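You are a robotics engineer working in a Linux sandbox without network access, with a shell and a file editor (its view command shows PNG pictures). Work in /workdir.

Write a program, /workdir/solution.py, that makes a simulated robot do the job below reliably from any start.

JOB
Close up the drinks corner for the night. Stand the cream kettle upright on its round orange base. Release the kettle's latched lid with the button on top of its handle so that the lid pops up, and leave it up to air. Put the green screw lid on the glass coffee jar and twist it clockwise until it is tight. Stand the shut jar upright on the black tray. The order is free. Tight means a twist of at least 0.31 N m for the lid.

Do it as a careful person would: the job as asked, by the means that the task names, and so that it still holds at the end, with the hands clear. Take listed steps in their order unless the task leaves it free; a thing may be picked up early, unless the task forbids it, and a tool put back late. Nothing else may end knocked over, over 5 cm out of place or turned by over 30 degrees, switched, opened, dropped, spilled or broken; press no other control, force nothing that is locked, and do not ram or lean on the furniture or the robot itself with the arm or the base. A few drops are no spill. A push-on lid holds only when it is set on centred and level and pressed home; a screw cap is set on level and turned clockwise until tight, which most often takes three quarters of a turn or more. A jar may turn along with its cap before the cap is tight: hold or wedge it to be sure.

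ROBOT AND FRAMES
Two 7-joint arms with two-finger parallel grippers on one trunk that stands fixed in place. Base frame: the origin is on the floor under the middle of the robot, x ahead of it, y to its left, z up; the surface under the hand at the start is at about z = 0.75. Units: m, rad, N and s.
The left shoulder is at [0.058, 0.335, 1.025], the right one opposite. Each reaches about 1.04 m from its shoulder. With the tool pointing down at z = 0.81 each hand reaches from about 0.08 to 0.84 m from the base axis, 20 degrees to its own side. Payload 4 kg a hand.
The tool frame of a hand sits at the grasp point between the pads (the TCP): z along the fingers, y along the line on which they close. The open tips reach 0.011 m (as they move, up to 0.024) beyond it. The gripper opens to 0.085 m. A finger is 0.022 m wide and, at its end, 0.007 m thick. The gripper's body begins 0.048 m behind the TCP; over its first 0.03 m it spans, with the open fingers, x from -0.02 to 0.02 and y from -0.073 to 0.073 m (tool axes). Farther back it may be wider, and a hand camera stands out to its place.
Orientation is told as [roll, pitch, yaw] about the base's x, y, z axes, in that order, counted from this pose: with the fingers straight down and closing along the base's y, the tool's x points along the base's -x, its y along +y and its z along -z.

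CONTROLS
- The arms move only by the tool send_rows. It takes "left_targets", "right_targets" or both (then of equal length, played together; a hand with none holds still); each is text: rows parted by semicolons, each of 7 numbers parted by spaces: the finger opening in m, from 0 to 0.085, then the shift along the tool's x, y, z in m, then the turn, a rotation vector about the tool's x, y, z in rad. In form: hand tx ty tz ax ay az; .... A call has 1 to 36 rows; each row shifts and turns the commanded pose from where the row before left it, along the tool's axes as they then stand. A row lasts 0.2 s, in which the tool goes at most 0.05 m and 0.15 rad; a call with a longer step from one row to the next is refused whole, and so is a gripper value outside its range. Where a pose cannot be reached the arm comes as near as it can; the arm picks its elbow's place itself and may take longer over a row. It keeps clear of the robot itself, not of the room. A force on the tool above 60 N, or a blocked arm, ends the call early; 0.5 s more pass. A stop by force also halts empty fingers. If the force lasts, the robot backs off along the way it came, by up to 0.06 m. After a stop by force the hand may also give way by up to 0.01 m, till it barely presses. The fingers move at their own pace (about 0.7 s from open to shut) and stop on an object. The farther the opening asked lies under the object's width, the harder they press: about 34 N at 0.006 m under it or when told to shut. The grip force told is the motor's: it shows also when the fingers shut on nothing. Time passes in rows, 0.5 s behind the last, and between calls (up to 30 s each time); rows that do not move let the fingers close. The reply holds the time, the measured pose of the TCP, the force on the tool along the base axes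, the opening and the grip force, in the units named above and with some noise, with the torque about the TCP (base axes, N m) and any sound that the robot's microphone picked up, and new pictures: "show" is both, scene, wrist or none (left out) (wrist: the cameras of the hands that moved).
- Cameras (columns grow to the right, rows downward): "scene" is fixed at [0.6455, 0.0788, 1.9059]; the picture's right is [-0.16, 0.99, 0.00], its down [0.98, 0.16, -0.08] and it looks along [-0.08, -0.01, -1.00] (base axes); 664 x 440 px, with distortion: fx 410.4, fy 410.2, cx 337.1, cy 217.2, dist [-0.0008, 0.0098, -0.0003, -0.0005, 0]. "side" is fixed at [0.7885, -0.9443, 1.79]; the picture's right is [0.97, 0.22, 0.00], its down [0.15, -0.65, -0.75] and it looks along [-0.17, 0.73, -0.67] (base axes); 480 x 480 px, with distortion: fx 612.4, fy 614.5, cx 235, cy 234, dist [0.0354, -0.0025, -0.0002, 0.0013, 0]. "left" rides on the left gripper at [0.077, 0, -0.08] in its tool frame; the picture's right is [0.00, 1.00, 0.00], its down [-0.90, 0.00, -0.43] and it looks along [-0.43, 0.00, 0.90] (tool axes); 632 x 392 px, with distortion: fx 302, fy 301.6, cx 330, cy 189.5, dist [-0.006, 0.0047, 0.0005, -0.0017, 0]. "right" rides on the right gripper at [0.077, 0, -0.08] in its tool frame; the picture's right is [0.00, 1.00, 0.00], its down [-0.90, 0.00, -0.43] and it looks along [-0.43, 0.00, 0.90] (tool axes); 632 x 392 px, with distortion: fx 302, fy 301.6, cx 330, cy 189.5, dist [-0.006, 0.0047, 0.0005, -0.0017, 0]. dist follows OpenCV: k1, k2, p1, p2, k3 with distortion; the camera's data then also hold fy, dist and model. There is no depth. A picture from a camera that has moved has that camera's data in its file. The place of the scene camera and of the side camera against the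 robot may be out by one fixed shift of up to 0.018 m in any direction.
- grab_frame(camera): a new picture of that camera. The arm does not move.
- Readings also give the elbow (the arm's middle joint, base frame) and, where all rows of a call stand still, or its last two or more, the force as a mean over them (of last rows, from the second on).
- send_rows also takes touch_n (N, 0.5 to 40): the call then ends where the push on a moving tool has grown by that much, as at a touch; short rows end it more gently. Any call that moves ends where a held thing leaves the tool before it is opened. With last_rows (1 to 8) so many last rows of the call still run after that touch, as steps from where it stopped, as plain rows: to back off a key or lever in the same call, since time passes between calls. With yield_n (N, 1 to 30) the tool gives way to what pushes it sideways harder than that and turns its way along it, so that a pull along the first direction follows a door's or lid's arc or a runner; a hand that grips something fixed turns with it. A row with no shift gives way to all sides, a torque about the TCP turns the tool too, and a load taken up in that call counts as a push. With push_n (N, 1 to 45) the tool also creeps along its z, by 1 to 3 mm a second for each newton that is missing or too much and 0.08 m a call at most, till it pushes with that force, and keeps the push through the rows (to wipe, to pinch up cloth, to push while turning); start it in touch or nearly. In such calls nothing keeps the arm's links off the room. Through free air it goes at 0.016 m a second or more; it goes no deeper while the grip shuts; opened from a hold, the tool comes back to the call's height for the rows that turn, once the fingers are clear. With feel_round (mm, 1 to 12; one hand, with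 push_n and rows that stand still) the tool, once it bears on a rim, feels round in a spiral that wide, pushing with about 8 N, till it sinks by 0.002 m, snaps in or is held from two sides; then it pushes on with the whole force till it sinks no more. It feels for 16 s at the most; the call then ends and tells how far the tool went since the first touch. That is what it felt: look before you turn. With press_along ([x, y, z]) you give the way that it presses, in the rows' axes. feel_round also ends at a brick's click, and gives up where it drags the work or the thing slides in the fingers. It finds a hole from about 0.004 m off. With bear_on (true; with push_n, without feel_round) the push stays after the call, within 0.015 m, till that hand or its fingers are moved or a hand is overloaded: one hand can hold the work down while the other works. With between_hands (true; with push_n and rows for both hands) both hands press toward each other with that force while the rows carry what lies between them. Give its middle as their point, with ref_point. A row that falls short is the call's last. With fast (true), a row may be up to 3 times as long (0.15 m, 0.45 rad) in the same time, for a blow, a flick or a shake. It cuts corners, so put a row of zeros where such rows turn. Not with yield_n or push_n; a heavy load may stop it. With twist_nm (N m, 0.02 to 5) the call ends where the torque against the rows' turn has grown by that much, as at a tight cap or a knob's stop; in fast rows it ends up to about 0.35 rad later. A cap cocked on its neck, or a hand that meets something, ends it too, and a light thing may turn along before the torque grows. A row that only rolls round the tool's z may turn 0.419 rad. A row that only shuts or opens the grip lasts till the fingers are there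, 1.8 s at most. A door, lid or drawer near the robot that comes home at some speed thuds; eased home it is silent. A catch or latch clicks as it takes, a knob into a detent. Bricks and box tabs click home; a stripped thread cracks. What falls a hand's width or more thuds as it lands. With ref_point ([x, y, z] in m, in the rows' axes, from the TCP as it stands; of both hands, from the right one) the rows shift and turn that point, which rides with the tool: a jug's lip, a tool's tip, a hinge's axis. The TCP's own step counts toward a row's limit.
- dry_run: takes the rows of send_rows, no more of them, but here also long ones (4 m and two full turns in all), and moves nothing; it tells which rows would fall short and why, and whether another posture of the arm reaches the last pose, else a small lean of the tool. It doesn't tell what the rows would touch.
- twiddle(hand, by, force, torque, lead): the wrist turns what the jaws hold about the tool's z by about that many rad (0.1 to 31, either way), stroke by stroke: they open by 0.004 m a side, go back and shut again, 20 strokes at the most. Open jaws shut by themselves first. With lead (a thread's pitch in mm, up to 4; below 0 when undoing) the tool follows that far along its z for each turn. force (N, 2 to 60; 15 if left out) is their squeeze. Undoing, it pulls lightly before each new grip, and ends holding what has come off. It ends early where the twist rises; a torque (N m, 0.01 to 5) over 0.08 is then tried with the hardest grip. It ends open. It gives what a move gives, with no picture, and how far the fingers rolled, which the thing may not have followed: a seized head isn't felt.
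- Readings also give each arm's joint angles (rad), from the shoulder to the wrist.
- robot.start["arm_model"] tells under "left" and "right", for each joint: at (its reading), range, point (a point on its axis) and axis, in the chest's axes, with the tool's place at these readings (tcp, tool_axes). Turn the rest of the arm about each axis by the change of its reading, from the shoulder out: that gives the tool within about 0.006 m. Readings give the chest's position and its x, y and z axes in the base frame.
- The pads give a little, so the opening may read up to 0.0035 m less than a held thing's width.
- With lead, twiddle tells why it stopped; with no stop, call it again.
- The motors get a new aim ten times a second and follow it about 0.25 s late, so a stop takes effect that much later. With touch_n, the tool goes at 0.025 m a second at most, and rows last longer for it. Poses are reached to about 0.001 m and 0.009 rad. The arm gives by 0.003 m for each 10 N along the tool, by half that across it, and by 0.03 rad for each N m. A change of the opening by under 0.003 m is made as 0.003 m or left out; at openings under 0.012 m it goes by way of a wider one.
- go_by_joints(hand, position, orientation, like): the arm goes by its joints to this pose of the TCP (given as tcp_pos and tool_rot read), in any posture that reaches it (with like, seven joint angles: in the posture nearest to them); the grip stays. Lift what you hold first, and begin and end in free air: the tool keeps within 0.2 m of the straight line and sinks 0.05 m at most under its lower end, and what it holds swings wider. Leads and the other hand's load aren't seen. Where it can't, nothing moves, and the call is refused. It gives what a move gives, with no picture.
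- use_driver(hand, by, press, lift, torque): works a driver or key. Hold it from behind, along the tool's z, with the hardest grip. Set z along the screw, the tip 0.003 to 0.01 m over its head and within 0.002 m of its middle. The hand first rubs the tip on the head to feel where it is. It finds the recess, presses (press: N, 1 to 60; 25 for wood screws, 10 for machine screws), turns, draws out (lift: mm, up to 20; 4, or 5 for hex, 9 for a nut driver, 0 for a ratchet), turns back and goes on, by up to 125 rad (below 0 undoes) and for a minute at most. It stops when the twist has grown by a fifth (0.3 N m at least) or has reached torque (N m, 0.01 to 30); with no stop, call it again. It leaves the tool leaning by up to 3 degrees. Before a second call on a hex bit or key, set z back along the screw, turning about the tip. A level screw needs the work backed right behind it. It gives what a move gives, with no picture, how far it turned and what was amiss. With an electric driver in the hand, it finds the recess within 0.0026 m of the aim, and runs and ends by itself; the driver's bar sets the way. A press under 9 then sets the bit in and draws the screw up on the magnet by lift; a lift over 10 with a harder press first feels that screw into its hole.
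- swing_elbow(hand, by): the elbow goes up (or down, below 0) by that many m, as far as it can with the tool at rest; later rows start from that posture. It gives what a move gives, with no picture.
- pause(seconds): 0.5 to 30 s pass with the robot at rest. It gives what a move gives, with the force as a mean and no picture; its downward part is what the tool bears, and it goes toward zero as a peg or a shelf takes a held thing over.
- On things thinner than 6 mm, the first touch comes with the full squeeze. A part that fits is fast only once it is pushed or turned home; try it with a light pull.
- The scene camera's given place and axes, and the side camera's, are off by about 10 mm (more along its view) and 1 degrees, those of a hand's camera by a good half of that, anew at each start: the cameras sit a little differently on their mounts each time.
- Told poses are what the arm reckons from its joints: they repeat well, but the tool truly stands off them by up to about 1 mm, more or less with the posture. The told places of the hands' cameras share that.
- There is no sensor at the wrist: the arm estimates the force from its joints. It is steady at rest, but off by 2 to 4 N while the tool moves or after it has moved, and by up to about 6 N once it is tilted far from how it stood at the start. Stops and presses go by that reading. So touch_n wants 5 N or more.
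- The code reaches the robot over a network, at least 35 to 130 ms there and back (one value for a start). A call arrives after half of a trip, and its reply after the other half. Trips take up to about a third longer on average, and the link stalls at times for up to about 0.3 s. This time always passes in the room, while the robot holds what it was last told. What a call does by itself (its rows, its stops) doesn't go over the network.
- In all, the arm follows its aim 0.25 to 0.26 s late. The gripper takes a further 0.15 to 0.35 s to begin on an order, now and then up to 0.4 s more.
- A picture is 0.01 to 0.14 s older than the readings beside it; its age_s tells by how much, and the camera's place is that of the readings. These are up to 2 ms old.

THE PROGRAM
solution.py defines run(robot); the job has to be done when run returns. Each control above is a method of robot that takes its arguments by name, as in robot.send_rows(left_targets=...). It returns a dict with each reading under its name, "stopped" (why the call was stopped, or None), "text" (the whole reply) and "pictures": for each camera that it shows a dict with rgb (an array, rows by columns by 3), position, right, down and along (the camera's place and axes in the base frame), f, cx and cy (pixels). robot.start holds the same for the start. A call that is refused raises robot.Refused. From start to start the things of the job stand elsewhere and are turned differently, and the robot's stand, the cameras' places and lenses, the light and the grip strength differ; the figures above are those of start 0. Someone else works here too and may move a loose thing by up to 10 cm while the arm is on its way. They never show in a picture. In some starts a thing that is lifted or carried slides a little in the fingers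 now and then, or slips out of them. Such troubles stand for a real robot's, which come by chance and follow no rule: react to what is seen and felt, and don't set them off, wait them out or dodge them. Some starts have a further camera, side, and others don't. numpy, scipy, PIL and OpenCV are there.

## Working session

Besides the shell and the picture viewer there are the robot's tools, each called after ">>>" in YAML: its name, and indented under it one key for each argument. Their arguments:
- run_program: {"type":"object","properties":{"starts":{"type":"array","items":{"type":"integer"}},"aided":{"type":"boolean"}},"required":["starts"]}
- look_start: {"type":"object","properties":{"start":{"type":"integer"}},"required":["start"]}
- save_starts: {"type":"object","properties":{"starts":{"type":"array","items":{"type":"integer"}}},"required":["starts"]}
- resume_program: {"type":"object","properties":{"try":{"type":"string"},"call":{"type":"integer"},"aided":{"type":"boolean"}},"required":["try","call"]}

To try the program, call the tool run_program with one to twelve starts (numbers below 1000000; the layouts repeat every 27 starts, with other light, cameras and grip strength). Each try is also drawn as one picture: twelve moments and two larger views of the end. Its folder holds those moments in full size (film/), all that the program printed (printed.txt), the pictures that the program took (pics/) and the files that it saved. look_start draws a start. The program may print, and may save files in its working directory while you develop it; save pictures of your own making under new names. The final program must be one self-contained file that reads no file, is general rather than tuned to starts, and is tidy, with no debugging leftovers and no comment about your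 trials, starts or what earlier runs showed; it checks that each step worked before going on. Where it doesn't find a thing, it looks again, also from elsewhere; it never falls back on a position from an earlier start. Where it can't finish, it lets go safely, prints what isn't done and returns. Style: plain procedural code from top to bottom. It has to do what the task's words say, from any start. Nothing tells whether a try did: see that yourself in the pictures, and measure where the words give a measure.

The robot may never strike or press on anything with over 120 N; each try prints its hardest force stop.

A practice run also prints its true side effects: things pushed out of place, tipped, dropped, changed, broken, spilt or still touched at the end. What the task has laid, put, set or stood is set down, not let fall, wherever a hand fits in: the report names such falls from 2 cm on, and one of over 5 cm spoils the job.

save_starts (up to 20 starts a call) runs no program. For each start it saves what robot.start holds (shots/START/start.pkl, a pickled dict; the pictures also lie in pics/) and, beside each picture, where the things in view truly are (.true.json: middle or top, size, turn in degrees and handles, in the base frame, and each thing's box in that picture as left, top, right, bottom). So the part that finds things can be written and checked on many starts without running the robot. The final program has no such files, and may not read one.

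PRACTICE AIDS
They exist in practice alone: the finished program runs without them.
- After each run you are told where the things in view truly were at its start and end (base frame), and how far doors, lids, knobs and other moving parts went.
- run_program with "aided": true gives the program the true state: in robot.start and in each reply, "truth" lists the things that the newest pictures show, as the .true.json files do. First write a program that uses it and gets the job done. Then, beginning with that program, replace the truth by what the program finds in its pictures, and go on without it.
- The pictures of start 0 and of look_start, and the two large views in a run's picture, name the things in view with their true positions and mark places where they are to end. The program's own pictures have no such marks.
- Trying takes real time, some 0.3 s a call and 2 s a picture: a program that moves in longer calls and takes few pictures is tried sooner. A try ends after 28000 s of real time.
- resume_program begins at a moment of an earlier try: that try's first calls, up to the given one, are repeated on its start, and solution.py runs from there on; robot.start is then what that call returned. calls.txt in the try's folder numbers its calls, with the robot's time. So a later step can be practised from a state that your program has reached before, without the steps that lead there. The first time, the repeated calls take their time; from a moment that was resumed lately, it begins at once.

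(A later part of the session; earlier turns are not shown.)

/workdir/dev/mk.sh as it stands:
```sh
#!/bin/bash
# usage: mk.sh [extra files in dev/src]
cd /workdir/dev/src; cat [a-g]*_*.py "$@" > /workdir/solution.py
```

```bash
cd /workdir; grep -n "def seat_kettle" -A32 dev/src_v1/f_kettle.py; cat dev/src/z_log.py dev/src/z_exp.py; ls runs | tail -12
```

```text
182:def seat_kettle(seat):
183-    """Lower the kettle over the base's plug; where it lands on the plug, try round about."""
184-    offsets = [np.zeros(3)] + [r * along(a + r * 50) for r, n in ((0.006, 6), (0.011, 10)) for a in np.arange(n) * 2 * np.pi / n]
185-    for offset in offsets:
186-        reach("left", shifted((seat[0] + offset, seat[1]), rise=sunk("left") + PLUG_HEIGHT + 0.008), step=0.005)
187-        if not lower("left", 0.036):
188-            break
189-        height = pose_of("left")[0][2] - sunk("left") - seat[0][2]
190-        if abs(height) < 0.005:
191-            lower("left", 0.006, lag=0.005)
192-            return
193-        reach("left", shifted(job.aimed["left"], rise=0.011), step=0.005)
194-        if not 0 < height < PLUG_HEIGHT + 0.005:
195-            break
196-    raise Setback("the kettle did not sink onto its base")
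197-
198-
199-def kettle_to_base():
200-    for turn in range(7):
201-        kettle = locate("kettle")
202-        base = job.places["base"] if kettle[2] > TABLE else locate("base")
203-        if turn < 3 and kettle[2] == TABLE and (cord := cord_on(base)) is not None:
204-            sweep_base(base, cord)
205-            continue
206-        job.base_home = base if job.base_home is None else job.base_home
207-        job.arms["left"].room = max(job.arms["left"].room, base[1] + BASE_RADIUS + 0.005)
208-        seats = {side: seat_choices(base, side, PULL_LIMIT - apart(base, job.base_home)) for side in (1, -1)}
209-        plan = carry_plan(kettle, seats)
210-        if plan is None:
211-            turn_kettle(kettle, seats)
212-        elif plan[2] > 0:
213-            pull_base(base, min(plan[2] + 0.005, PULL_LIMIT - apart(base, job.base_home)))
214-        else:

# ---- practice: logging only
import pickle,sys,traceback
LOG=[]; TRUTH={}
def note(*a): print(*a,end=' ')
def mm(v): return str(np.round(np.array(v)*1000).astype(int).tolist()).replace(' ','')
class Tap:
    def __init__(s,r): s.r=r
    def __getattr__(s,n): return getattr(s.r,n)
    def grab_frame(s,camera):
        r=s.r.grab_frame(camera=camera)
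        for t in r.get('truth',[]): TRUTH[t['name']]=t
        f=sys._getframe(2); f=f.f_back if f.f_code.co_name=='<listcomp>' else f
        pic=dict(r['pictures'][camera]); pic['rgb']=cv2.imencode('.png',pic['rgb'])[1]
        LOG.append(dict(tag=(f.f_code.co_name+' '+f.f_locals.get('name','')).strip(),cam=camera,pic=pic,truth=r.get('truth',[]),mount=job.mount,places=dict(job.places),now={k:v for k,v in job.now.items() if k not in ('pictures','truth','arm_model')}))
        return r
    def go_by_joints(s,**k):
        try: return s.r.go_by_joints(**k)
        except s.r.Refused as e: note('REF'); raise
_Setback=Setback
def wrapped(name,after):
    f=globals()[name]
    def g(*a,**k):
        r=f(*a,**k); after(r,*a); return r
    globals()[name]=g
wrapped('mount_error',lambda r,v,l: note('cal%d/%.1f'%(len(v),r[1])))
wrapped('survey',lambda r: note('sv%d'%len(r)))
TW=[]
def _tw(r):
    R=pose_of('left')[1]; f=sys._getframe(2)
    TW.append((round(np.degrees(np.arctan2(R[1,1],R[0,1])),1),job.now['left_moment'][2],-job.now['right_moment'][2],round(pose_of('left')[0][2],4),job.now['left_grasp_force'],job.now['right_grasp_force'],job.now['left_grip_width'],f.f_lineno,job.now['clock']))
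    pickle.dump(TW,open('tw.pkl','wb'))
wrapped('twist_on_lid',_tw)
def _turned():
    d=(np.diff([t[0] for t in TW])+180)%360-180; return -d[d<20].sum()
def _kt(tag):
    if TRUTH:
        picture('left'); T=TRUTH; k=T['electric kettle']; y=np.radians(k['yaw']); b,s=(np.array(T[n]['centre']) for n in ('kettle lid button','kettle switch'))
        c=s-0.0785*along(y)-T['kettle base'].get('centre',T['kettle base'].get('top'))
        note(tag,'w%.1f'%(1000*job.now['left_grip_width']),'tilt%.1f'%np.degrees(np.array(T['kettle lid button']['axis'])@along(y)),'off',mm([c@along(y),c@along(y+np.pi/2),s[2]-0.765-(pose_of('left')[0][2]-TABLE-0.079)]))
_lower=lower
def lower(hand,most,**k):
    if most==0.036 and not getattr(job.holds[hand],'k',0): _kt('K'); job.holds[hand].k=1
    return _lower(hand,most,**k)
wrapped('screw_tight',lambda r,h: note('turned%d'%_turned(),'F%.0f/%.0f'%(job.now['left_grasp_force'],job.now['right_grasp_force'])))
LAST={}
def _sunk(r,hand):
    h=job.holds[hand]
    if np.abs(h.slid-LAST.get(id(h),0)).max()>0.003: note('slid',h.name,mm(h.slid)); LAST[id(h)]=h.slid
wrapped('sunk',_sunk)
for _n in ('turn_kettle','pull_base','retrace','sweep_base'): wrapped(_n,lambda r,*a,n=_n: note(n))
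wrapped('lower',lambda r,h,most: note('low%d'%round(1000*(pose_of(h)[0][2]-job.holds[h].pose[0][2]+job.holds[h].slid[2]))) if most>0.02 and job.holds[h] else None)
_send=send
def send(hand,rows,**g):
    t=job.now['clock']; r=_send(hand,rows,**g)
    if 'feel_round' in g: note('feel%d'%(job.now['clock']-t))
    return r
_locate=locate
def locate(name,heading=None):
    g=job.places[name]; n=len(LOG); p=_locate(name,heading)
    if apart(p,g)>0.015 or len(LOG)-n>1: note('MOVED',name,mm((p-g)[:2]),len(LOG)-n,'t%d'%job.now['clock'])
    return p
_clear=clear_hands
def clear_hands():
    print('  at t%d pic%d'%(job.now['clock'],len(LOG)),[f.name for f in traceback.extract_tb(sys.exc_info()[2])][1:],job.now.get('stopped')); job.robot.grab_frame(camera='scene'); _clear()
_run=run
def run(robot):
    try: _run(Tap(robot))
    finally: pickle.dump(LOG,open('log.pkl','wb'))

def seat_kettle(seat):
    yaw=borne('left')[3]
    for a,b in ((0,0),(10,10),(-12,0),(0,14),(6,0),(0,-6),(0,0)):
        off=(a*along(yaw)+b*along(yaw+np.pi/2))/1000
        seated=trimmed('left',(seat[0]+off,seat[1])); above=shifted(seated,rise=0.021); reach('left',above,step=0.005); _kt('K'); print()
        for i in range(16):
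            reach('left',shifted(job.aimed['left'],rise=-0.002)); lag=pose_of('left')[0][2]-job.aimed['left'][0][2]
            note('%.0f:%.1f/%.0f/%.0f'%(1000*(job.aimed['left'][0][2]-seated[0][2]),1000*lag,job.now['left_wrist_force'][2],1000*job.now['left_grip_width']))
            if lag>0.005: break
        print(); reach('left',above,step=0.005)
    raise SystemExit
def run(robot):
    robot=Tap(robot); set_up(robot)
    job.opening['left']=job.now['left_grip_width']; job.mount=np.array(MOUNT); job.places={k:np.array(v) for k,v in PLACES.items()}; job.capped=True
    withdraw('left')
    try: kettle_to_base()
    except SystemExit: pass
    finally: pickle.dump(LOG,open('log.pkl','wb'))
MOUNT=[-0.00123,-0.00709,0.00727,0.00034,0.00196,-0.00133]
PLACES={'lid':[0.471,0.25,0.75,0],'jar':[0.4325,-0.2575,0.755,0],'tray':[0.4325,-0.256,0.75,-1.363],'base':[0.913,0.456,0.75,0],'kettle':[0.656,0.1585,0.75,1.1725]}
028_start131
028_start133
029_start129
030_start126
030_start129
030_start28
030_start61
031_start126
031_start129
031_start53
031_start61
032_start129
```

```bash
cd /workdir; cat dev/src/e_jar.py; cat dev/src/b_arm.py
```

```text
# ---------------------------------------------------------------- the jar

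STROKE = np.radians(95)
LID_GRIP = 0.002                    # the TCP over the top of the held lid


def jar_grip(jar, heading):
    return shifted((jar[:3] + 0.055 * UP, aim(heading, 73)), back=0.006)


def jar_load(grip_pose, jar):
    return SimpleNamespace(weight=2.5, radius=JAR_RADIUS + 0.005, middle=grip_pose[1].T @ (jar[:3] + 0.055 * UP - grip_pose[0]))


def jar_approach(jar, heading):
    grip_pose = jar_grip(jar, heading)
    before = grip_pose[0] - 0.075 * along(heading), grip_pose[1]
    return [shifted(before, rise=0.09), shifted(before, rise=0.045), before, grip_pose]


def strokes(jar, heading):
    """Poses of the left hand on the lid, narrow side to the right hand, through one clockwise stroke."""
    return [(jar[:3] + (SHUT_HEIGHT + LID_GRIP) * UP, aim(heading + a)) for a in np.linspace(STROKE, -STROKE, 7) / 2]


def tray_ways(jar, heading, tray):
    """Choices (penalty, poses) for carrying the held jar over the rim to the tray's floor and letting go."""
    lifted = jar[:3] + (TRAY_RIM + 0.016) * UP
    choices = []
    for off in (0, 0.06, -0.06):
        spot = tray[:3] + off * along(tray[3])
        for final in (heading, *np.radians([60, 85, 110])):
            down = jar_grip(spot + TRAY_FLOOR * UP, final)
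            for detour in (0.0, 0.1):
                poses = through(jar_grip(lifted, heading), jar_grip(lifted - detour * along(heading), heading),
                                jar_grip(np.r_[spot[:2], lifted[2]], final))
                choices.append((0.3 * abs(final - heading) + 8 * abs(off) + 3 * detour, poses + [down, shifted(down, 0.06)]))
    return choices


def lid_approach(lid, **conditions):
    top = lid[:3] + (LID_HEIGHT + LID_GRIP) * UP
    choices = [(0.2 * abs(heading - 1.5), [(top + rise * UP, aim(heading)) for rise in (0.15, 0.11, 0.07, 0.0)])
               for heading in np.radians(np.arange(-60, 151, 30))]
    return easiest("left", choices, opening=0.075, **conditions)


def jar_plan(jar, screwing):
    """The side from which the right hand takes the jar, and routes there that leave the left hand room
    to turn the lid and, if possible, to fetch it afterwards, and that lead on to the tray."""
    rated = []
    for heading in np.radians(np.arange(-20, 131, 15)):
        left = routes("left", strokes(jar, heading), 0.065, past=["jar"], other=REST["right"])
        for strain, way in left[:9:4] if screwing else [(0, [REST["left"]])]:
            if right := routes("right", jar_approach(jar, heading), past=["jar"], other=way[::3]):
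                strain += right[0][0] + 0.2 * abs(heading - bearing("right", jar))
                strain += screwing and not lid_approach(job.places["lid"], other=right[0][1][-1])
                rated.append((strain, heading, way[::3], right))
    rated.sort(key=lambda choice: choice[0])
    for _, heading, left, right in rated:
        for _, onward in sorted(tray_ways(jar, heading, job.places["tray"]), key=lambda choice: choice[0]):
            whole = routes("right", jar_approach(jar, heading) + onward, past=["jar"], other=REST["left"])
            if found := [route for route in whole if clearance("right", route[1][3], OPEN, None, ["jar"], left) > 0]:
                return heading, found
    if not rated or not screwing:
        raise Setback("the jar stands where the hands can't work on it")
    return rated[0][1], rated[0][3]


def take_jar(screwing):
    """Close the right hand round the jar, watched by the left camera; return the hand's heading."""
    locate("tray")
    if screwing and not job.capped:
        locate("lid")
    jar = locate("jar")
    heading, found = jar_plan(jar, screwing)
    poses = jar_approach(jar, heading)
    if screwing and not job.capped and not lid_approach(job.places["lid"], other=nearest_first("right", found)[0][3]):
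        pick_lid()
    rest("left")
    grip("right", OPEN)
    way = travel("right", poses[0], found)
    go_on("right", way[1:3], poses[1:3])
    if apart(locate("jar", heading), jar) > 0.015:
        raise Setback("the jar is no longer where it was")
    reach("right", jar_grip(job.places["jar"], heading), step=0.01, touch_n=15)
    grip("right", 0.0)
    hold("right", "jar")
    check_grip("right")
    return heading


def pick_lid():
    poses = lid_approach(locate("lid"))
    if poses is None:
        raise Setback("the lid lies out of reach")
    grip("left", 0.075)
    approach("left", poses, opening=0.075)
    reach("left", poses[2])
    confirm("lid")
    reach("left", poses[3], step=0.01, touch_n=15)
    grip("left", 0.0)
    hold("left", "lid")
    check_grip("left")
    sunk("left")
    reach("left", poses[0])
    check_grip("left")


def set_lid_on(start):
    """Lower the lid over the jar's neck; where it lands on the rim, feel round till it drops on."""
    def is_on():
        return pose_of("left")[0][2] - sunk("left") < start[0][2] + 0.009

    for offset in [np.zeros(3)] + [0.005 * along(a) for a in np.arange(5) * 0.8 * np.pi]:
        check_grip("left")
        sunk("left")
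        slid = job.holds["left"].slid
        on = start[0] + offset - slid * (np.abs(slid) > 0.002), start[1]
        reach("left", shifted(on, rise=0.033))
        slide("left", shifted(on, rise=-0.012), step=0.004, touch_n=7)
        if not is_on():
            send("left", np.zeros((3, 6)), push_n=8, feel_round=5)
            job.aimed["left"] = pose_of("left")
        if is_on():
            job.holds["left"], job.capped = None, True
            return
        reach("left", shifted(job.aimed["left"], rise=0.011))
    raise Setback("the lid did not go over the neck")


def twist_on_lid():
    """The clockwise torque on the lid: the mean of what the turning hand and the holding hand feel."""
    return (job.now["left_moment"][2] - job.now["right_moment"][2]) / 2


def screw_tight(heading):
    """Turn stroke by stroke, the last of the way in short steps that never turn back; return the twist reached."""
    axis = np.r_[job.aimed["left"][0][:2], job.places["jar"][2] + SHUT_HEIGHT + LID_GRIP]
    end = aim(heading - STROKE / 2)
    for _ in range(12):
        idle, twists = twist_on_lid(), []
        slide("left", (job.aimed["left"][0], end), turn=0.06, push_n=6, twist_nm=0.25)
        while True:
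            twists.append(twist_on_lid() - idle)
            left_over = turn_of(job.aimed["left"][1] @ end.T)[2]
            if twists[-1] >= TIGHT or (len(twists) >= 6 and min(twists[-6:]) > 0.35):
                return max(twists)
            if left_over < (0.04 if twists[-1] < 0.2 else -0.35):
                break
            reach("left", (job.aimed["left"][0], spin(-0.045 * UP) @ job.aimed["left"][1]), turn=0.023)
        check_grip("right")
        grip("left", 0.064)
        reach("left", (axis, aim(heading + STROKE / 2)), turn=0.14)
        if not WIDTHS["lid"][0] < grip("left", 0.0) < WIDTHS["lid"][1]:
            raise Setback("the fingers did not close on the lid")
    raise Setback("the lid turns without getting tight")


def close_jar():
    heading = take_jar(screwing=True)
    if job.capped:
        grip("left", 0.07)
    elif not job.holds["left"]:
        pick_lid()
    poses = strokes(job.places["jar"], heading)
    approach("left", [shifted(poses[0], rise=0.06), shifted(poses[0], rise=0.03), *poses], opening=0.065, past=["jar"])
    if job.capped:
        reach("left", poses[0], step=0.01, touch_n=15)
        grip("left", 0.0)
    else:
        set_lid_on(poses[0])
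    twist = screw_tight(heading)
    grip("left", 0.075)
    withdraw("left", 0.09)
    print(f"The lid is screwed on with {twist:.2f} N m.")


def jar_to_tray():
    if not job.holds["right"]:
        take_jar(screwing=False)
    jar, grip_pose = job.places["jar"], job.aimed["right"]
    heading = np.arctan2(grip_pose[1][1, 2], grip_pose[1][0, 2])
    tray = glance("tray")
    rest("left")
    conditions = dict(opening=2 * JAR_RADIUS, load=jar_load(grip_pose, jar), past=["jar"])
    poses = easiest("right", tray_ways(jar, heading, tray), **conditions)
    if poses is None:
        raise Setback("the right arm finds no way to the tray")
    sunk("right")
    reach("right", poses[0], step=0.01)
    carry("right", poses[:-2], poses[-2:], **conditions)
    touched = slide("right", shifted(trimmed("right", poses[-2]), rise=-0.015), step=0.004, touch_n=7)
    check_grip("right")
    if not touched or borne("right")[2] - sunk("right") > TABLE + TRAY_FLOOR + 0.008:
        raise Setback("the jar did not come down on the tray's floor")
    job.places["jar"], job.holds["right"] = np.r_[borne("right")[:2], TABLE + TRAY_FLOOR, 0], None
    grip("right", OPEN)
    withdraw("right", 0.06)
    rest("right")
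    jar, tray = locate("jar"), locate("tray")
    if (np.abs((jar - tray)[:3] @ spin(tray[3] * UP))[:2] > TRAY_HALF - JAR_RADIUS).any():
        raise Setback("the jar stands beside the tray")
    print("The jar stands on the tray.")


# ---------------------------------------------------------------- arm postures

def chain(arm, q):
    """TCP, tool axes, joint points and joint axes for each row of joint angles."""
    angle = (np.atleast_2d(q) - arm.at)[..., None, None]
    turns = np.eye(3) + np.sin(angle) * arm.cross + (1 - np.cos(angle)) * (arm.cross @ arm.cross)
    R, shift, points, axes = np.tile(np.eye(3), (len(turns), 1, 1)), 0.0, [], []
    for i in range(7):
        points.append(R @ arm.point[i] + shift)
        axes.append(R @ arm.axis[i])
        R = R @ turns[:, i]
        shift = points[i] - R @ arm.point[i]
    return R @ arm.tcp + shift, R @ arm.tool, np.stack(points, 1), np.stack(axes, 1)


def model_arm(start, hand):
    told, chest, origin = start["arm_model"][hand], np.array(start["chest axes"]).T, start["chest position"]
    axis = unit(np.array(told["axis"]) @ chest.T)
    arm = SimpleNamespace(at=np.array(told["at"]), range=np.array(told["range"]), axis=axis,
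                          cross=np.cross(np.eye(3), axis[:, None]), point=told["point"] @ chest.T + origin,
                          tcp=chest @ told["tcp"] + origin, tool=chest @ np.array(told["tool_axes"]).T)
    tcp, arm.upright, points, axes = (v[0] for v in chain(arm, np.zeros(7)))
    arm.sign, arm.side = np.sign(axes.sum(1)), np.sign(points[0, 1])
    arm.shoulder = np.r_[points[0, :2], points[1, 2]]
    arm.lengths = np.diff([*points[[1, 3, 5], 2], tcp[2]])
    arm.room = abs(arm.shoulder[1]) + (0.135 if hand == "left" else 0.37)
    return arm


def zyz_angles(M, flip):
    return np.stack([np.arctan2(flip * M[:, 1, 2], flip * M[:, 0, 2]), flip * np.arccos(M[:, 2, 2].clip(-1, 1)),
                     np.arctan2(flip * M[:, 2, 1], -flip * M[:, 2, 0])], 1)


def postures(arm, p, R, swivel, flip):
    """Joint angles for poses, with the elbow swung inward by swivel and the wrist bent either way."""
    upper, fore, hand = arm.lengths
    line = p - hand * R[:, :, 2] - arm.shoulder
    far = np.linalg.norm(line, axis=1, keepdims=True).clip(0.2, upper + fore - 0.002)
    line = unit(line)
    top = unit(UP - line * line[:, 2:])
    out = np.cos(swivel)[:, None] * top + arm.side * np.sin(swivel)[:, None] * np.cross(line, top)
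    foot = (upper ** 2 - fore ** 2 + far ** 2) / (2 * far)
    u = unit(foot * line + np.sqrt(upper ** 2 - foot ** 2) * out)
    v = unit(far * line - upper * u)
    w = unit(np.cross(u, v))
    q = arm.sign * np.column_stack([zyz_angles(np.stack([np.cross(w, u), w, u], 2), 1), np.arccos((u * v).sum(1)),
                                    zyz_angles(np.stack([np.cross(w, v), w, v], 1) @ R @ arm.upright.T, flip)])
    for _ in range(4):
        tcp, axes, points, joint_axes = chain(arm, q)
        J = np.concatenate([np.cross(joint_axes, tcp[:, None] - points), joint_axes], 2)
        miss = np.concatenate([p - tcp, 0.5 * np.cross(axes, R, axis=1).sum(2)], 1)
        q = q + (J @ np.linalg.solve(J.transpose(0, 2, 1) @ J + 1e-4 * np.eye(6), miss[..., None]))[..., 0]
    return wrap(q), np.abs(miss).max(1) < 0.001


def shoulder_torque(arm, q, load):
    """What the arm's own weight and the load ask of the joint that lifts the upper arm."""
    tcp, axes, points, joint_axes = chain(arm, q)
    shoulder, elbow, wrist = points[:, 1], points[:, 3], points[:, 5]
    moment = 48.8 * (elbow - shoulder) + 29.3 * (wrist - elbow) + 10.0 * (tcp - wrist)
    moment = moment + load.weight * (tcp + axes @ load.middle - shoulder)
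    return np.abs((joint_axes[:, 1] * np.cross(moment, UP)).sum(1))


def balls(arm, q, opening, load=None):
    """Centres and radii of balls that cover the arm (the first eight), the hand and its load."""
    tcp, axes, points, _ = chain(arm, q)
    shoulder, elbow, wrist = points[:, 1], points[:, 3], points[:, 5]
    links = [a + t * (b - a) for a, b, ts in ((shoulder, elbow, (0.33, 0.67, 1)), (elbow, wrist, (0.33, 0.67, 1)),
                                              (wrist, tcp, (0.27, 0.52))) for t in ts]
    finger = [(0.004 + 0.5 * opening, 0.008, 0.014), (0.024 + 0.38 * opening, -0.035, 0.018),
              (0.045 + 0.1 * opening, -0.068, 0.02)]
    hand = [(0, side * y, z, r) for y, z, r in finger for side in (1, -1)]
    hand += [(0, 0, -0.085, 0.035), (0.079, 0, -0.096, 0.027), (-0.04, 0, -0.1, 0.022)]
    hand = np.array(hand + ([(*load.middle, load.radius)] if load else []))
    centres = np.concatenate([np.stack(links, 1), tcp[:, None] + hand[:, :3] @ axes.transpose(0, 2, 1)], 1)
    return centres, np.r_[[0.052] * 6, 0.047, 0.042, hand[:, 3]]


def posts(past):
    """Upright cylinders (x, y, radius, top) round the robot's mast and the things seen, but for those past."""
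    found = [(-0.1, 0.0, 0.13, 2.0)]
    for name, place in job.places.items():
        if name == "kettle" and name not in past:
            top = place[2] + KETTLE_HEIGHT
            found += [(*place[:2], KETTLE_RADIUS + 0.004, top + job.lid_room * 0.1),
                      (*(place[:3] + 0.085 * along(place[3]))[:2], 0.02, top)]
        if name == "jar" and name not in past:
            found.append((*place[:2], JAR_RADIUS, place[2] + SHUT_HEIGHT))
    return found


def clearance(hand, q, opening, load=None, past=(), other=None, at_work=True):
    """The least gap to the wall, the table's things and the other arm; at work the hand may come low."""
    arm = job.arms[hand]
    centres, radii = balls(arm, q, opening, load)
    link = np.arange(len(radii)) < 6
    gap = np.minimum(arm.room - arm.side * centres[..., 1], centres[..., 0] + 0.12) - radii
    gap = np.minimum(gap, centres[..., 2] - radii - TABLE - np.where(link | (not at_work), CLUTTER - 0.02, -0.05))
    for x, y, radius, top in posts(past):
        aside = np.hypot(centres[..., 0] - x, centres[..., 1] - y) - radius
        gap = np.minimum(gap, np.hypot(aside.clip(0), (centres[..., 2] - top).clip(0)) - radii)
    others, their_radii = balls(job.arms[OTHER[hand]], joints(OTHER[hand]) if other is None else other,
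                                job.now[OTHER[hand] + "_grip_width"])
    for theirs in others:
        gaps = np.linalg.norm(centres[:, :, None] - theirs, axis=3) - radii[:, None] - their_radii - 0.01
        if "jar" in past:
            gaps[:, 7:, 7:] = np.inf
        gap = np.minimum(gap, gaps.min(2))
    return gap.min(1)


def routes(hand, poses, opening=OPEN, load=None, past=(), other=None):
    """Ways through the poses as (strain, a row of joint angles for each pose), the easiest first."""
    arm = job.arms[hand]
    swivel, flip = (g.ravel() for g in np.meshgrid(np.radians(np.arange(-60, 111, 7.5)), (1, -1)))
    p, R = (np.repeat(part, len(swivel), 0) for part in zip(*poses))
    q, reached = postures(arm, p, R, np.tile(swivel, len(poses)), np.tile(flip, len(poses)))
    slack = np.minimum(q - arm.range[:, 0], arm.range[:, 1] - q).min(1)
    gap = clearance(hand, q, opening, load, past, other)
    spare = SHOULDER_LIMIT - shoulder_torque(arm, q, load) if load else np.full(len(q), np.inf)
    strain = (4 * (0.5 - np.abs(q[:, 5])).clip(0) + 2 * (0.3 - np.abs(q[:, 1])).clip(0) + 2 * (0.5 - slack).clip(0)
              + 20 * (0.04 - gap).clip(0) + 0.4 * (2.5 - spare).clip(0) + 0.1 * np.tile(swivel, len(poses)) ** 2)
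    bent = (q[:, 3] > 0.35) & (np.abs(q[:, 5]) > (0.35 if load and load.weight > 5 else 0.2))
    usable = reached & bent & (slack > 0.1) & (gap > 0) & (spare > 0)
    q, strain = q.reshape(len(poses), -1, 7), np.where(usable, strain, np.inf).reshape(len(poses), -1)
    total, onward = strain[-1], []
    for i in range(len(poses) - 2, -1, -1):
        step = np.abs(q[i][:, None] - q[i + 1]).max(2)
        ahead = np.where(step < 0.7, 3 * step ** 2, np.inf) + total
        onward.insert(0, ahead.argmin(1))
        total = strain[i] + ahead.min(1)
    found = []
    for first in np.argsort(total)[:np.isfinite(total).sum()]:
        picks = [first]
        for choice in onward:
            picks.append(choice[picks[-1]])
        found.append((total[first] / len(poses), q[np.arange(len(poses)), picks]))
    return found


def easiest(hand, choices, **conditions):
    """Of choices (penalty, poses), the poses that strain the arm least; None if it can do none."""
    rated = [(penalty + found[0][0], i) for i, (penalty, poses) in enumerate(choices)
             if (found := routes(hand, poses, **conditions))]
    return choices[min(rated)[1]][1] if rated else None
```

```bash
cd /workdir; cat dev/src/d1_match.py
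```

```text
# ---------------------------------------------------------------- finding things in pictures

# What marks an edge: weights on the logarithms of red, green and blue, which grow toward the inside,
# and the power of the slope's direction that counts: 2 where it may as well be the other way round.
GREEN, ORANGE, BROWN = (-12, 12, 0, 1), (25, -25, 0, 1), (20, -32, 0, 1)
DARK, LIGHT, ANY = (-5, -5, -5, 1), (5, 5, 5, 1), (20, 10, 40, 2)


def circles(profile, mark, count=36):
    """The outline of a round body, from radii and heights of its profile in mm: the one seen outermost counts."""
    normals = np.array([along(a) for a in np.arange(count) * 2 * np.pi / count])
    return np.array([radius * normals + height * UP for radius, height in profile]) / 1000, normals, mark


def edges(corners, heights, mark, count):
    """The outline along corners (x, y) in mm that go anticlockwise round a thing."""
    sides = [(np.r_[a, 0.0], np.r_[b, 0.0]) for a, b in zip(corners, corners[1:])]
    points = np.vstack([np.linspace(a, b, 2 * count + 1)[1::2] for a, b in sides])
    normals = np.repeat([unit(np.cross(b - a, UP)) for a, b in sides], count, 0)
    return np.array([points + height * UP for height in heights]) / 1000, normals, mark


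SHAPES = {
    "lid": [circles([(26, 1), (26, 24)], GREEN)],
    "jar": [circles([(31, 4), (31, 62)], DARK), circles([(21, 70)], ANY), circles([(22.5, 107)], LIGHT)],
    "jar aslant": [circles([(29, 3), (31, 55)], DARK), circles([(27, 38), (30, 55), (21, 70)], BROWN),
                   circles([(23, 107)], ANY)],
    "shut jar": [circles([(26, 87), (26, 110)], GREEN)],
    "tray": [edges([(161, 112), (-161, 112), (-161, -112), (161, -112), (161, 112)], (0, 20), DARK, 10)],
    "base": [circles([(69, 2), (69, 14)], ORANGE, 48), circles([(19, 16), (19, 25)], DARK, 16)],
    "button": [edges([(68, -6.5), (80, -6.5), (80, 6.5), (68, 6.5)], [height], mark, 8) for height, mark in ((149.5, LIGHT), (146.5, DARK))],
    "rim": [circles([(52.3, 144)], ANY, 48), circles([(45, 145)], ANY, 48)]}
SHAPES["kettle"] = SHAPES["rim"] + [
    edges([(56, -12), (95, -10)], [144], ANY, 12), edges([(95, 10), (56, 12)], [144], ANY, 12),
    edges([(-52, 15), (-71, 9), (-71, -9), (-52, -15)], [144], ANY, 6),
    edges([(66.5, -6), (66.5, 6)], [148], ANY, 4), edges([(-28, -7), (28, -7)], [148], ANY, 8)]
ROUGH = {"jar": "jar aslant", "kettle": "rim"}      # what to go by in a wide search


def view_of(shot, mount=np.zeros(6)):
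    """A camera's picture without distortion, and where it was taken from, given the error of its mount."""
    focal, centre = np.array([shot["f"], shot.get("fy", shot["f"])]), np.array([shot["cx"], shot["cy"]])
    matrix = np.array([[focal[0], 0, centre[0]], [0, focal[1], centre[1]], [0, 0, 1]])
    rgb = cv2.undistort(np.float32(shot["rgb"]), matrix, np.array(shot.get("dist", np.zeros(5)), float))
    axes = np.array([shot["right"], shot["down"], shot["along"]])
    return SimpleNamespace(colours=np.log(cv2.GaussianBlur(rgb, (0, 0), 0.8) + 8), focal=focal, centre=centre, slopes={},
                           position=shot["position"] + mount[:3] @ axes, axes=spin(mount[3:]) @ axes)


def pixels(view, points):
    local = (points - view.position) @ view.axes.T
    return np.float32(local[..., :2] / local[..., 2:].clip(0.01) * view.focal + view.centre)


def sample(picture, spots):
    return cv2.remap(picture, spots, None, cv2.INTER_LINEAR, borderValue=(np.nan,) * 3)


def slopes(picture, mark):
    """For each pixel, the direction of the edge's mark as a vector that is the nearer to 1 long the clearer the edge."""
    level = picture @ np.float32(mark[:3])
    slope = (cv2.Sobel(level, -1, 1, 0) + 1j * cv2.Sobel(level, -1, 0, 1)) / 8
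    slope = (slope / np.sqrt(1 + np.abs(slope) ** 2)) ** mark[3]
    return np.dstack([slope.real, slope.imag])


def agreement(shape, views, places, step):
    """For each place, up to 1: how well the shape's outlines lie along edges in the views, give or take a step."""
    if len(places) > 4000:
        return np.concatenate([agreement(shape, views, half, step) for half in np.array_split(places, 2)])
    total, seen, turns = 0.0, 0.0, spin(-places[:, 3:] * UP)
    for view in views:
        pixel = np.median(np.linalg.norm(places[:, :3] + 0.07 * UP - view.position, axis=1)) / view.focal[0]
        blur = round(max(0.7, 0.4 * step / pixel), 1)
        for layers, normals, mark in shape:
            if (mark, blur) not in view.slopes:
                view.slopes[mark, blur] = cv2.GaussianBlur(slopes(view.colours, mark), (0, 0), blur)
            points, normals = places[:, None, None, :3] + layers @ turns[:, None], normals @ turns
            rays = points - view.position
            outermost = ((rays * normals[:, None]).sum(3) / np.abs(rays[..., 2])).argmax(1)
            points = np.take_along_axis(points, outermost[:, None, :, None], 1)[:, 0]
            spots = pixels(view, points)
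            inward = (pixels(view, points + 0.001 * np.cross(UP, normals)) - spots) @ [-1j, 1]
            found = sample(view.slopes[mark, blur], spots) @ [1, 1j]
            fits = (found * np.exp(-1j * mark[3] * np.angle(inward))).real
            total, seen = total + np.nansum(fits, 1), seen + np.isfinite(fits).sum(1)
    return total / np.maximum(seen, 0.8 * sum(len(part[1]) for part in shape))


def grid(middle, span, step):
    """Places round a middle, as far as the span in x, y, z and azimuth."""
    steps = [size * np.arange(-int(half / size), int(half / size) + 1) for half, size in zip(span, step * np.array([1, 1, 1, 10]))]
    return middle + np.stack(np.meshgrid(*steps), -1)


def fit(name, views, guess, span, step=0.004, tries=3):
    """The place near a guess where a shape agrees best with the views, and that agreement."""
    places = grid(guess, span, step).reshape(-1, 4)
    scores = agreement(SHAPES[name], views, places, step)
    found = []
    for _ in range(tries):
        place, fine = places[scores.argmax()], step
        scores[np.abs((places - place) / [1, 1, 1, 10]).max(1) < 2.5 * step] = -1
        while fine > 0.0003:
            fine /= 2
            near = grid(place, np.sign(span) * 2.1 * fine * np.array([1, 1, 1, 10]), fine).reshape(-1, 4)
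            rated = agreement(SHAPES[name], views, near, fine)
            place = near[rated.argmax()]
        found.append((place, rated.max()))
    return max(found, key=lambda candidate: candidate[1])


def search(name, views, guess, span):
    """Fit a thing that stands within a span of a guess, turned any way."""
    if name == "tray":
        return fit(name, views, guess, [span, span, 0, np.pi / 2], 0.012)
    rough, _ = fit(ROUGH.get(name, name), views, guess, [span, span, 0, 0])
    return fit(name, views, rough, [0.005, 0.005, 0, np.pi * (name == "kettle")])


def candidates(name, views):
    """Places all over the table where a thing may stand, the likeliest first."""
    step = 0.012 if name == "tray" else 0.005
    places = grid(np.r_[0.65, 0.05, TABLE, 0], [0.42, 0.5, 0, np.pi / 2 * (name == "tray")], step)
    total, count = np.zeros(places.shape[:-1]), 1
    for view in views:
        spots = pixels(view, places[..., :3] + 0.05 * UP)
        in_sight = ((spots > 20) & (spots < [view.colours.shape[1] - 20, FINGERS_ROW])).all(-1)
        scores = np.zeros(in_sight.shape)
        if in_sight.any():
            scores[in_sight] = agreement(SHAPES[ROUGH.get(name, name)], [view], places[in_sight], step)
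        total, count = total + maximum_filter(scores, (3, 3, 1, 1)), count + in_sight
    scores, places, found = (total / count).ravel(), places.reshape(-1, 4), []
    for _ in range(4):
        found.append(places[scores.argmax()])
        scores[np.linalg.norm((places - found[-1])[:, :2], axis=1) < 0.05] = -1
    return found


def mount_error(views, lids):
    """How the camera sits on its mount, from where it saw the one lid from several sides; and the misfit in pixels."""
    spots = np.array([pixels(view, lid[:3] + 0.02 * UP) for view, lid in zip(views, lids)])

    def misses(unknown):
        local = np.array([view.axes @ (np.r_[unknown[6:], TABLE + 0.02] - view.position) for view in views])
        local = (local - unknown[:3]) @ spin(unknown[3:6]).T
        return np.r_[np.ravel(local[:, :2] / local[:, 2:] * views[0].focal + views[0].centre - spots) / 0.5,
                     unknown[:6] / [0.003, 0.003, 0.005, 0.006, 0.006, 0.006]]

    best = least_squares(misses, np.r_[np.zeros(6), lids[0][:2]], x_scale=0.001)
    return best.x[:6], 0.5 * np.abs(best.fun[:-6]).max()
```

```bash
cd /workdir; cat runs/032_start129/printed.txt | cut -c1-400 | head -40; tail -12 runs/032_start129/calls.txt | cut -c1-300; for s in 126 129 53 61; do echo == $s; cut -c1-600 runs/031_start$s/printed.txt; done
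```

```text
K w33.3 tilt-0.5 off [0,-4,-5] 
19:0.4/-11/33 17:0.1/-12/33 15:0.3/-12/33 13:0.3/-12/33 11:-0.3/-11/33 9:0.5/-11/33 7:1.3/-9/33 5:-1.4/-11/33 3:0.4/-10/33 1:1.2/-9/33 -1:3.1/-6/33 -3:5.0/-5/33 
K w33.3 tilt-0.5 off [9,6,-5] 
19:-0.1/-11/33 17:0.8/-11/33 15:0.4/-10/33 13:0.0/-10/33 11:0.4/-11/33 9:1.5/-10/33 7:2.9/-7/33 5:3.4/-6/32 3:7.5/-2/34 
Traceback (most recent call last):
  File "solution.py", line 1367, in run
    try: kettle_to_base()
         ~~~~~~~~~~~~~~^^
  File "solution.py", line 1159, in kettle_to_base
    seat_kettle(poses[-1])
    ~~~~~~~~~~~^^^^^^^^^^^
  File "solution.py", line 1361, in seat_kettle
    print(); reach('left',above,step=0.005)
             ~~~~~^^^^^^^^^^^^^^^^^^^^^^^^^
  File "solution.py", line 277, in reach
    raise Setback(f"the {hand} hand met something on its way")
<run_path>.Setback: the left hand met something on its way
228 416.8 s send_rows
229 416.9 s grab_frame
230 417.6 s send_rows
231 418.4 s send_rows
232 419.1 s send_rows
233 419.9 s send_rows
234 421.4 s send_rows
235 422.1 s send_rows
236 422.9 s send_rows
237 423.6 s send_rows
238 425.4 s send_rows
239 426.9 s send_rows
== 126
sv6 cal7/0.5 feel18 turned448 F33/33 The lid is screwed on with 0.74 N m.
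The jar stands on the tray.
turn_kettle slid kettle [1,3,-11] slid kettle [-1,-8,-7] slid kettle [0,-4,-9] K w35.9 tilt-0.4 off [-1,-22,-12] low31 low27 low20 The kettle stands on its base.
The kettle's lid is up.
== 129
sv6 cal6/0.7 feel6 turned259 F44/43 The lid is screwed on with 0.58 N m.
The jar stands on the tray.
slid kettle [-1,-3,-2] slid kettle [0,1,-1] slid kettle [-1,1,-5] K w35.7 tilt-0.3 off [10,10,-8] low30 low25 slid kettle [2,-1,-25] low10 Setback: the kettle did not sink onto its base.
  at t381 pic69 ['kettle_to_base', 'seat_kettle'] None
slid kettle [-3,2,-8] slid kettle [-1,0,9] slid kettle [-3,2,-19] slid kettle [3,-2,9] slid kettle [13,-7,-14] slid kettle [13,-7,-9] slid kettle [10,-11,-9] slid kettle [5,-14,-9] slid kettle [0,-15,-9] slid kettle [-5,-13,-11] slid kettle [-2,-5,9] retrace low23 slid kettle [-3,-8,-7] MOVED kettle [23,-11] 2 t441 slid kettle [0,0,0] slid kettle [-1,-3,-8] slid kettle [1,2,-6] slid kettle [-4,2,-8] K w35.1 tilt-0.4 off [10,11,-14] low27 low22 low27 low22 low21 low21 low29 slid kettle [-3,2,-23] low16 MOVED kettle [-42,-15] 2 t578 Setback: the kettle stands askew on its base.
  at t578 pic126 ['kettle_to_base'] None
K w32.7 tilt0.0 off [-21,-27,-2] low11 low13 low13 low13 low12 low12 low13 low13 low15 low22 low26 low17 low33 low40 low46 low54 low61 low65 low71 low79 low82 low86 Setback: the kettle did not sink onto its base.
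  at t713 pic155 ['kettle_to_base', 'seat_kettle'] None
retrace low0 slid kettle [4,-2,-10] slid kettle [0,0,-9] K w34.8 tilt-0.3 off [-23,-20,-11] low12 low13 low13 low12 low13 low13 low13 slid kettle [-3,2,-10] low15 low14 low14 low14 low14 low15 low14 low16 low15 low15 low14 Setback: the kettle did not sink onto its base.
  at t878 pic184 ['kettle_to_base', 'seat_kettle'] None
retrace low6 Setback: the left hand met something on its way.
  at t935 pic192 ['kettle_to_base', 'take_kettle', 'reach'] stopped in row 3 (left hand): the held thing left the tool; the commanded pose is now the measured one
slid kettle [1,-1,-9] The kettle's lid is up.
Not done: standing the kettle on its base.
== 53
sv6 cal7/0.5 MOVED tray [4,43] 2 t101 REF REF REF REF REF REF Setback: the left arm finds no free way.
  at t182 pic23 ['close_jar', 'approach', 'travel'] None
retrace low0 slid lid [2,-17,-3] slid lid [-4,-13,-2] slid lid [-6,-10,-1] slid lid [0,3,14] retrace low6 REF slid lid [0,0,4] feel4 turned279 F21/18 The lid is screwed on with 0.49 N m.
The jar stands on the tray.
sweep_base turn_kettle slid kettle [0,-1,-10] slid kettle [-1,2,-9] slid kettle [-3,7,-9] K w34.4 tilt-0.4 off [5,19,-13] low32 low21 The kettle stands on its base.
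The kettle's lid is up.
== 61
sv6 cal6/1.1 turned273 F36/35 The lid is screwed on with 0.78 N m.
slid jar [-2,3,-3] The jar stands on the tray.
slid kettle [-3,0,-3] slid kettle [-3,1,-8] K w33.2 tilt-0.7 off [13,9,-11] low27 low17 The kettle stands on its base.
The kettle's lid is up.
```

```bash
cd /workdir; cat dev/sh.py dev/fake.py dev/ed.py
```

```text
import sys; sys.path.insert(0,'/workdir/dev')
from lg import *
import os,glob
if os.path.exists('/workdir/tmp/v.png'): os.remove('/workdir/tmp/v.png')
ims=[];lab=[]
for a in sys.argv[1:]:
    r,ix=a.split(':'); r=os.path.basename(sorted(glob.glob(f'/workdir/runs/*{r}'))[-1]); L=load(r)
    if ix=='?': print(' '.join(f"{i}:{e['tag'].replace(' ','_')}" for i,e in enumerate(L) if i==0 or e['tag']!=L[i-1]['tag'])); continue
    for i in map(int,ix.split(',')): ims.append(np.uint8(255*(L[i]['pic']['rgb']/255)**0.7)); lab.append(f"{r[9:]} {i} {L[i]['tag']}")
if ims: n=len(ims); sheet(ims,2 if n<5 else 3 if n<10 else 4,1 if n<3 else 0.8 if n<5 else 0.66 if n<10 else 0.5,labels=lab)
"""Kinematic stand-in to test planning on all layouts."""
import sys,pickle,time,traceback,numpy as np
sys.path.insert(0,'/workdir')
import solution as Z
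LAY=pickle.load(open('/workdir/tmp/lay.pkl','rb'))
class Fake:
    class Refused(Exception): pass
    def __init__(s,n,lay=None):
        s.start=pickle.load(open(f'/workdir/shots/{n}/start.pkl','rb')); s.st=dict(s.start); s.L=lay or LAY[n%27]
        s.arm={h:Z.model_arm(s.start,h) for h in Z.OTHER}; s.q={h:np.array(s.start[h+'_joint angles']) for h in Z.OTHER}; s.turn=0; s.t=0; s.calls=0; s.worst=9; s.sing=9
    def out(s,stopped=None):
        s.calls+=1; r=dict(s.st); r['stopped']=stopped; r['clock']=s.t
        for h in Z.OTHER:
            p,R,_,_=Z.chain(s.arm[h],s.q[h]); r[h+'_tcp_pos']=p[0]; r[h+'_tool_rot']=Z.Rotation.from_matrix(R[0]@Z.DOWN).as_euler('xyz'); r[h+'_joint angles']=s.q[h]
        return r
    def ik(s,h,q,p,R):
        for _ in range(4):
            tp,tR,P,W=Z.chain(s.arm[h],q); J=np.concatenate([np.cross(W[0],tp[0]-P[0]),W[0]],1).T
            e=np.r_[p-tp[0],Z.turn_of(R@tR[0].T)]; q=q+J.T@np.linalg.solve(J@J.T+1e-5*np.eye(6),e)
        return q
    def go_by_joints(s,hand,position,orientation,like):
        q=s.ik(hand,np.array(like),np.array(position),Z.Rotation.from_euler('xyz',orientation).as_matrix()@Z.DOWN); s.t+=0.7+2.5*np.abs(q-s.q[hand]).max(); s.q[hand]=q; return s.out()
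    def send_rows(s,**k):
        h='left' if 'left_targets' in k else 'right'; p,R=(v[0] for v in Z.chain(s.arm[h],s.q[h])[:2]); stop=None
        for row in k[h+'_targets'].split(';'):
            v=np.array(row.split(),float); assert np.linalg.norm(v[1:4])<=0.05 and np.linalg.norm(v[4:])<=0.15
            if h=='left' and v[0]==0 and Z.job.holds['right'] and p[2]<0.875: s.turn+=v[6]
            if 'twist_nm' in k and s.turn>4.8: stop='twist'; break
            if k.get('touch_n')==7 and h=='right' and Z.borne(h)[2]+p[2]-Z.pose_of(h)[0][2]<0.757: break
            p=p+R@v[1:4]; R=R@Z.spin(v[4:]); s.q[h]=s.ik(h,s.q[h],p,R); s.t+=0.2
            q=s.q[h]; sl=np.minimum(q-s.arm[h].range[:,0],s.arm[h].range[:,1]-q).min()
            if sl<0.04 or abs(q[5])<0.12: print('!row',h,sys._getframe(3).f_code.co_name,sys._getframe(4).f_code.co_name,np.round(q,2),end=' ')
        held=Z.job.holds[h] and Z.job.holds[h].name; w=v[0]
        if held=='lid' or (w==0 and h=='left' and p[2]<0.87 and Z.job.lid_stage): w=max(w,0.053)
        elif h=='right': w=max(w,0.064)
        elif w==0: w=0.02
        s.st[h+'_grip_width']=w; s.st[h+'_grasp_force']=20
        s.st['left_wrist_force']=[0,0,-14*(held=='kettle')]
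        if k.get('touch_n')==7: stop='touch'
        return s.out(stop)
    def grab_frame(s,camera): return {}
def patch(F):
    Z.job.lid_stage=True
    def stock():
        print('sv',len(Z.survey()),end=' ')
        for n in Z.VIEWS: v=F.L[n]; Z.job.places[n]=np.r_[v[:2],0.75,v[2] if len(v)>2 else 0]
        Z.locate('jar')
    Z.take_stock=stock; Z.picture=lambda hand='left': None; Z.search=lambda n,v,g,s: (g,1.0); Z.confirm=lambda n: None
    Z.mount_error=lambda v,l: (print('cal',len(v),end=' '),(np.zeros(6),0))[1]; Z.sunk=lambda h: 0.0; Z.lid_is_up=lambda k: True
    def seat(seat): print('pulled %.3f'%Z.apart(Z.job.places['base'],Z.job.base_home),end=' '); Z.reach('left',seat)
    Z.seat_kettle=seat; Z.twist_on_lid=lambda: max(0,F.turn-4.6)*5
    def attempt(step):
        try: step()
        except Z.Setback as e: print('FAIL %s @ %s'%(e,[f.name for f in traceback.extract_tb(e.__traceback__)][1:]),end=' '); raise
        return True
    Z.attempt=attempt
for n in ('turn_kettle','pull_base'):
    def g(*a,f=getattr(Z,n),n=n): print(n,end=' '); return f(*a)
    setattr(Z,n,g)
if __name__=='__main__':
  import io,contextlib,re
  for n in (map(int,sys.argv[1].split(',')) if len(sys.argv)>1 else range(27)):
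    F=Fake(n); patch(F); t=time.time(); o=io.StringIO()
    with contextlib.suppress(Z.Setback), contextlib.redirect_stdout(o): Z.run(F)
    print(n,'%ds %d calls cpu %.0f'%(F.t,F.calls,time.time()-t),re.sub(r'The .*\n','',o.getvalue()).replace('\n',' ')[:300],flush=True)
def sub(f,*pairs):
    s=open('/workdir/dev/src/'+f).read()
    for a,b in pairs:
        assert s.count(a)==1,(f,s.count(a),a); s=s.replace(a,b)
    open('/workdir/dev/src/'+f,'w').write(s)
```

```bash
cd /workdir; ls runs/031_start129; grep -c '"button"' runs/031_start129/solution.py runs/030_start129/solution.py; cat dev/lg.py; cat dev/kt2.py; python3 dev/sh.py 031_start129:?
```

```text
calls.txt
film
film.png
log.pkl
pics
printed.txt
solution.py
tw.pkl
runs/031_start129/solution.py:2
runs/030_start129/solution.py:0
import pickle,numpy as np,cv2,sys
from scipy.spatial.transform import Rotation
DOWN=np.diag([-1.,1,-1])
def load(run):
    L=pickle.load(open(f'/workdir/runs/{run}/log.pkl','rb'))
    for e in L:
        e['pic']['rgb']=cv2.imdecode(e['pic']['rgb'],cv2.IMREAD_COLOR); e['T']={t['name']:t for t in e['truth']}
        e['pose']={h:(np.array(e['now'][h+'_tcp_pos']),Rotation.from_euler('xyz',e['now'][h+'_tool_rot']).as_matrix()@DOWN) for h in ('left','right')}
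    return L
def sheet(ims,cols=3,scale=0.75,out='/workdir/tmp/v.png',labels=None):
    ims=[cv2.resize(i,None,fx=scale,fy=scale,interpolation=cv2.INTER_AREA if scale<1 else cv2.INTER_CUBIC) for i in ims]
    H=max(i.shape[0] for i in ims); W=max(i.shape[1] for i in ims); rows=-(-len(ims)//cols); S=np.zeros((rows*H,cols*W,3),np.uint8)
    for k,i in enumerate(ims):
        if i.ndim==2: i=np.dstack([i]*3)
        i=np.ascontiguousarray(i)
        if labels: cv2.putText(i,str(labels[k]),(3,13),0,0.45,(255,0,255),1)
        S[k//cols*H:k//cols*H+i.shape[0],k%cols*W:k%cols*W+i.shape[1]]=i
    cv2.imwrite(out,S[...,::-1])
if __name__=='__main__':
    L=load(sys.argv[1]); sel=[(i,e) for i,e in enumerate(L) if len(sys.argv)<3 or any(t in e['tag'] for t in sys.argv[2].split(','))]
    sheet([e['pic']['rgb'] for i,e in sel],4 if len(sel)>9 else 3,0.6 if len(sel)>9 else 0.8,labels=[f"{i} {e['tag']}" for i,e in sel])
import sys; sys.path.insert(0,'/workdir/dev')
from lg import *
def along(a): return np.array([np.cos(a),np.sin(a),0])
def rep(e0,e):
    T0,T=e0['T'],e['T']; yaw=np.radians(T0['electric kettle']['yaw']); p0,R0=e0['pose']['left']; p,R=e['pose']['left']
    side=np.sign(R0[:,2]@along(yaw+np.pi/2)); B=np.array([along(yaw),side*along(yaw+np.pi/2),[0,0,1]])
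    f=lambda n: np.round(1000*B@(R0@R.T@(np.array(T[n]['centre'])-p)-(np.array(T0[n]['centre'])-p0)),0).tolist()
    print('w%.1f'%(1000*e['now']['left_grip_width']),'(radial,along fingers,up) button',f('kettle lid button'),'switch',f('kettle switch'),'lid',f('kettle lid'),'body',f('electric kettle'),'yaw',T['electric kettle']['yaw']-T0['electric kettle']['yaw'],'side',side)
if __name__=='__main__':
  L=load('029_start129')
  for i,j in ((1,2),(1,3),(1,4),(6,7),(37,38),(37,39),(37,40),(47,48)): rep(L[i],L[j])
  L=load('026_start28'); rep(L[45],L[46]); rep(L[45],L[52])
  L=load('026_start53'); rep(L[43],L[44]); rep(L[43],L[50])
0:survey 6:locate_jar 7:locate_lid 8:calibrate 14:locate_tray 15:locate_lid 16:locate_jar 18:locate_lid 19:confirm_lid 20:sunk 24:glance_tray 25:sunk 40:locate_jar 41:locate_tray 42:locate_kettle 43:locate_base 44:confirm_kettle 45:sunk 66:_kt 67:sunk 69:attempt 70:sunk 91:locate_kettle 93:locate_base 94:confirm_kettle 95:sunk 115:_kt 116:sunk 124:locate_kettle 126:attempt 127:locate_kettle 128:confirm_kettle 129:sunk 133:_kt 134:sunk 155:attempt 156:sunk 160:locate_kettle 161:confirm_kettle 162:sunk 166:_kt 167:sunk 184:attempt 185:sunk 189:locate_kettle 190:confirm_kettle 191:sunk 192:attempt 193:sunk 194:locate_kettle 195:confirm_kettle 196:locate_kettle
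```

```bash
cd /workdir; dev/mk.sh; diff <(sed -n '/^def sunk/,/^def trimmed/p' runs/031_start129/solution.py) <(sed -n '/^def sunk/,/^def trimmed/p' solution.py); python3 dev/sh.py 031_start129:45,67,68,133
```

```text
5,6c5,6
<         shifts = grid(np.zeros(4), [0.009, 0, 0.024, 0], 0.0005).reshape(-1, 4)
<         places = expected + np.c_[shifts[:, :3] @ spin(-expected[3] * UP), shifts[:, 3]]
---
>         shifts = grid(np.zeros(4), [0.016, 0, 0.02, 0], 0.0005).reshape(-1, 4)
>         places = expected + np.c_[shifts[:, :3] @ spin(-expected[3] * UP) + held.slid[2] * UP, shifts[:, 3]]
12c12
<     if score >= CLEAR / 2:
---
>     if score >= CLEAR:
```

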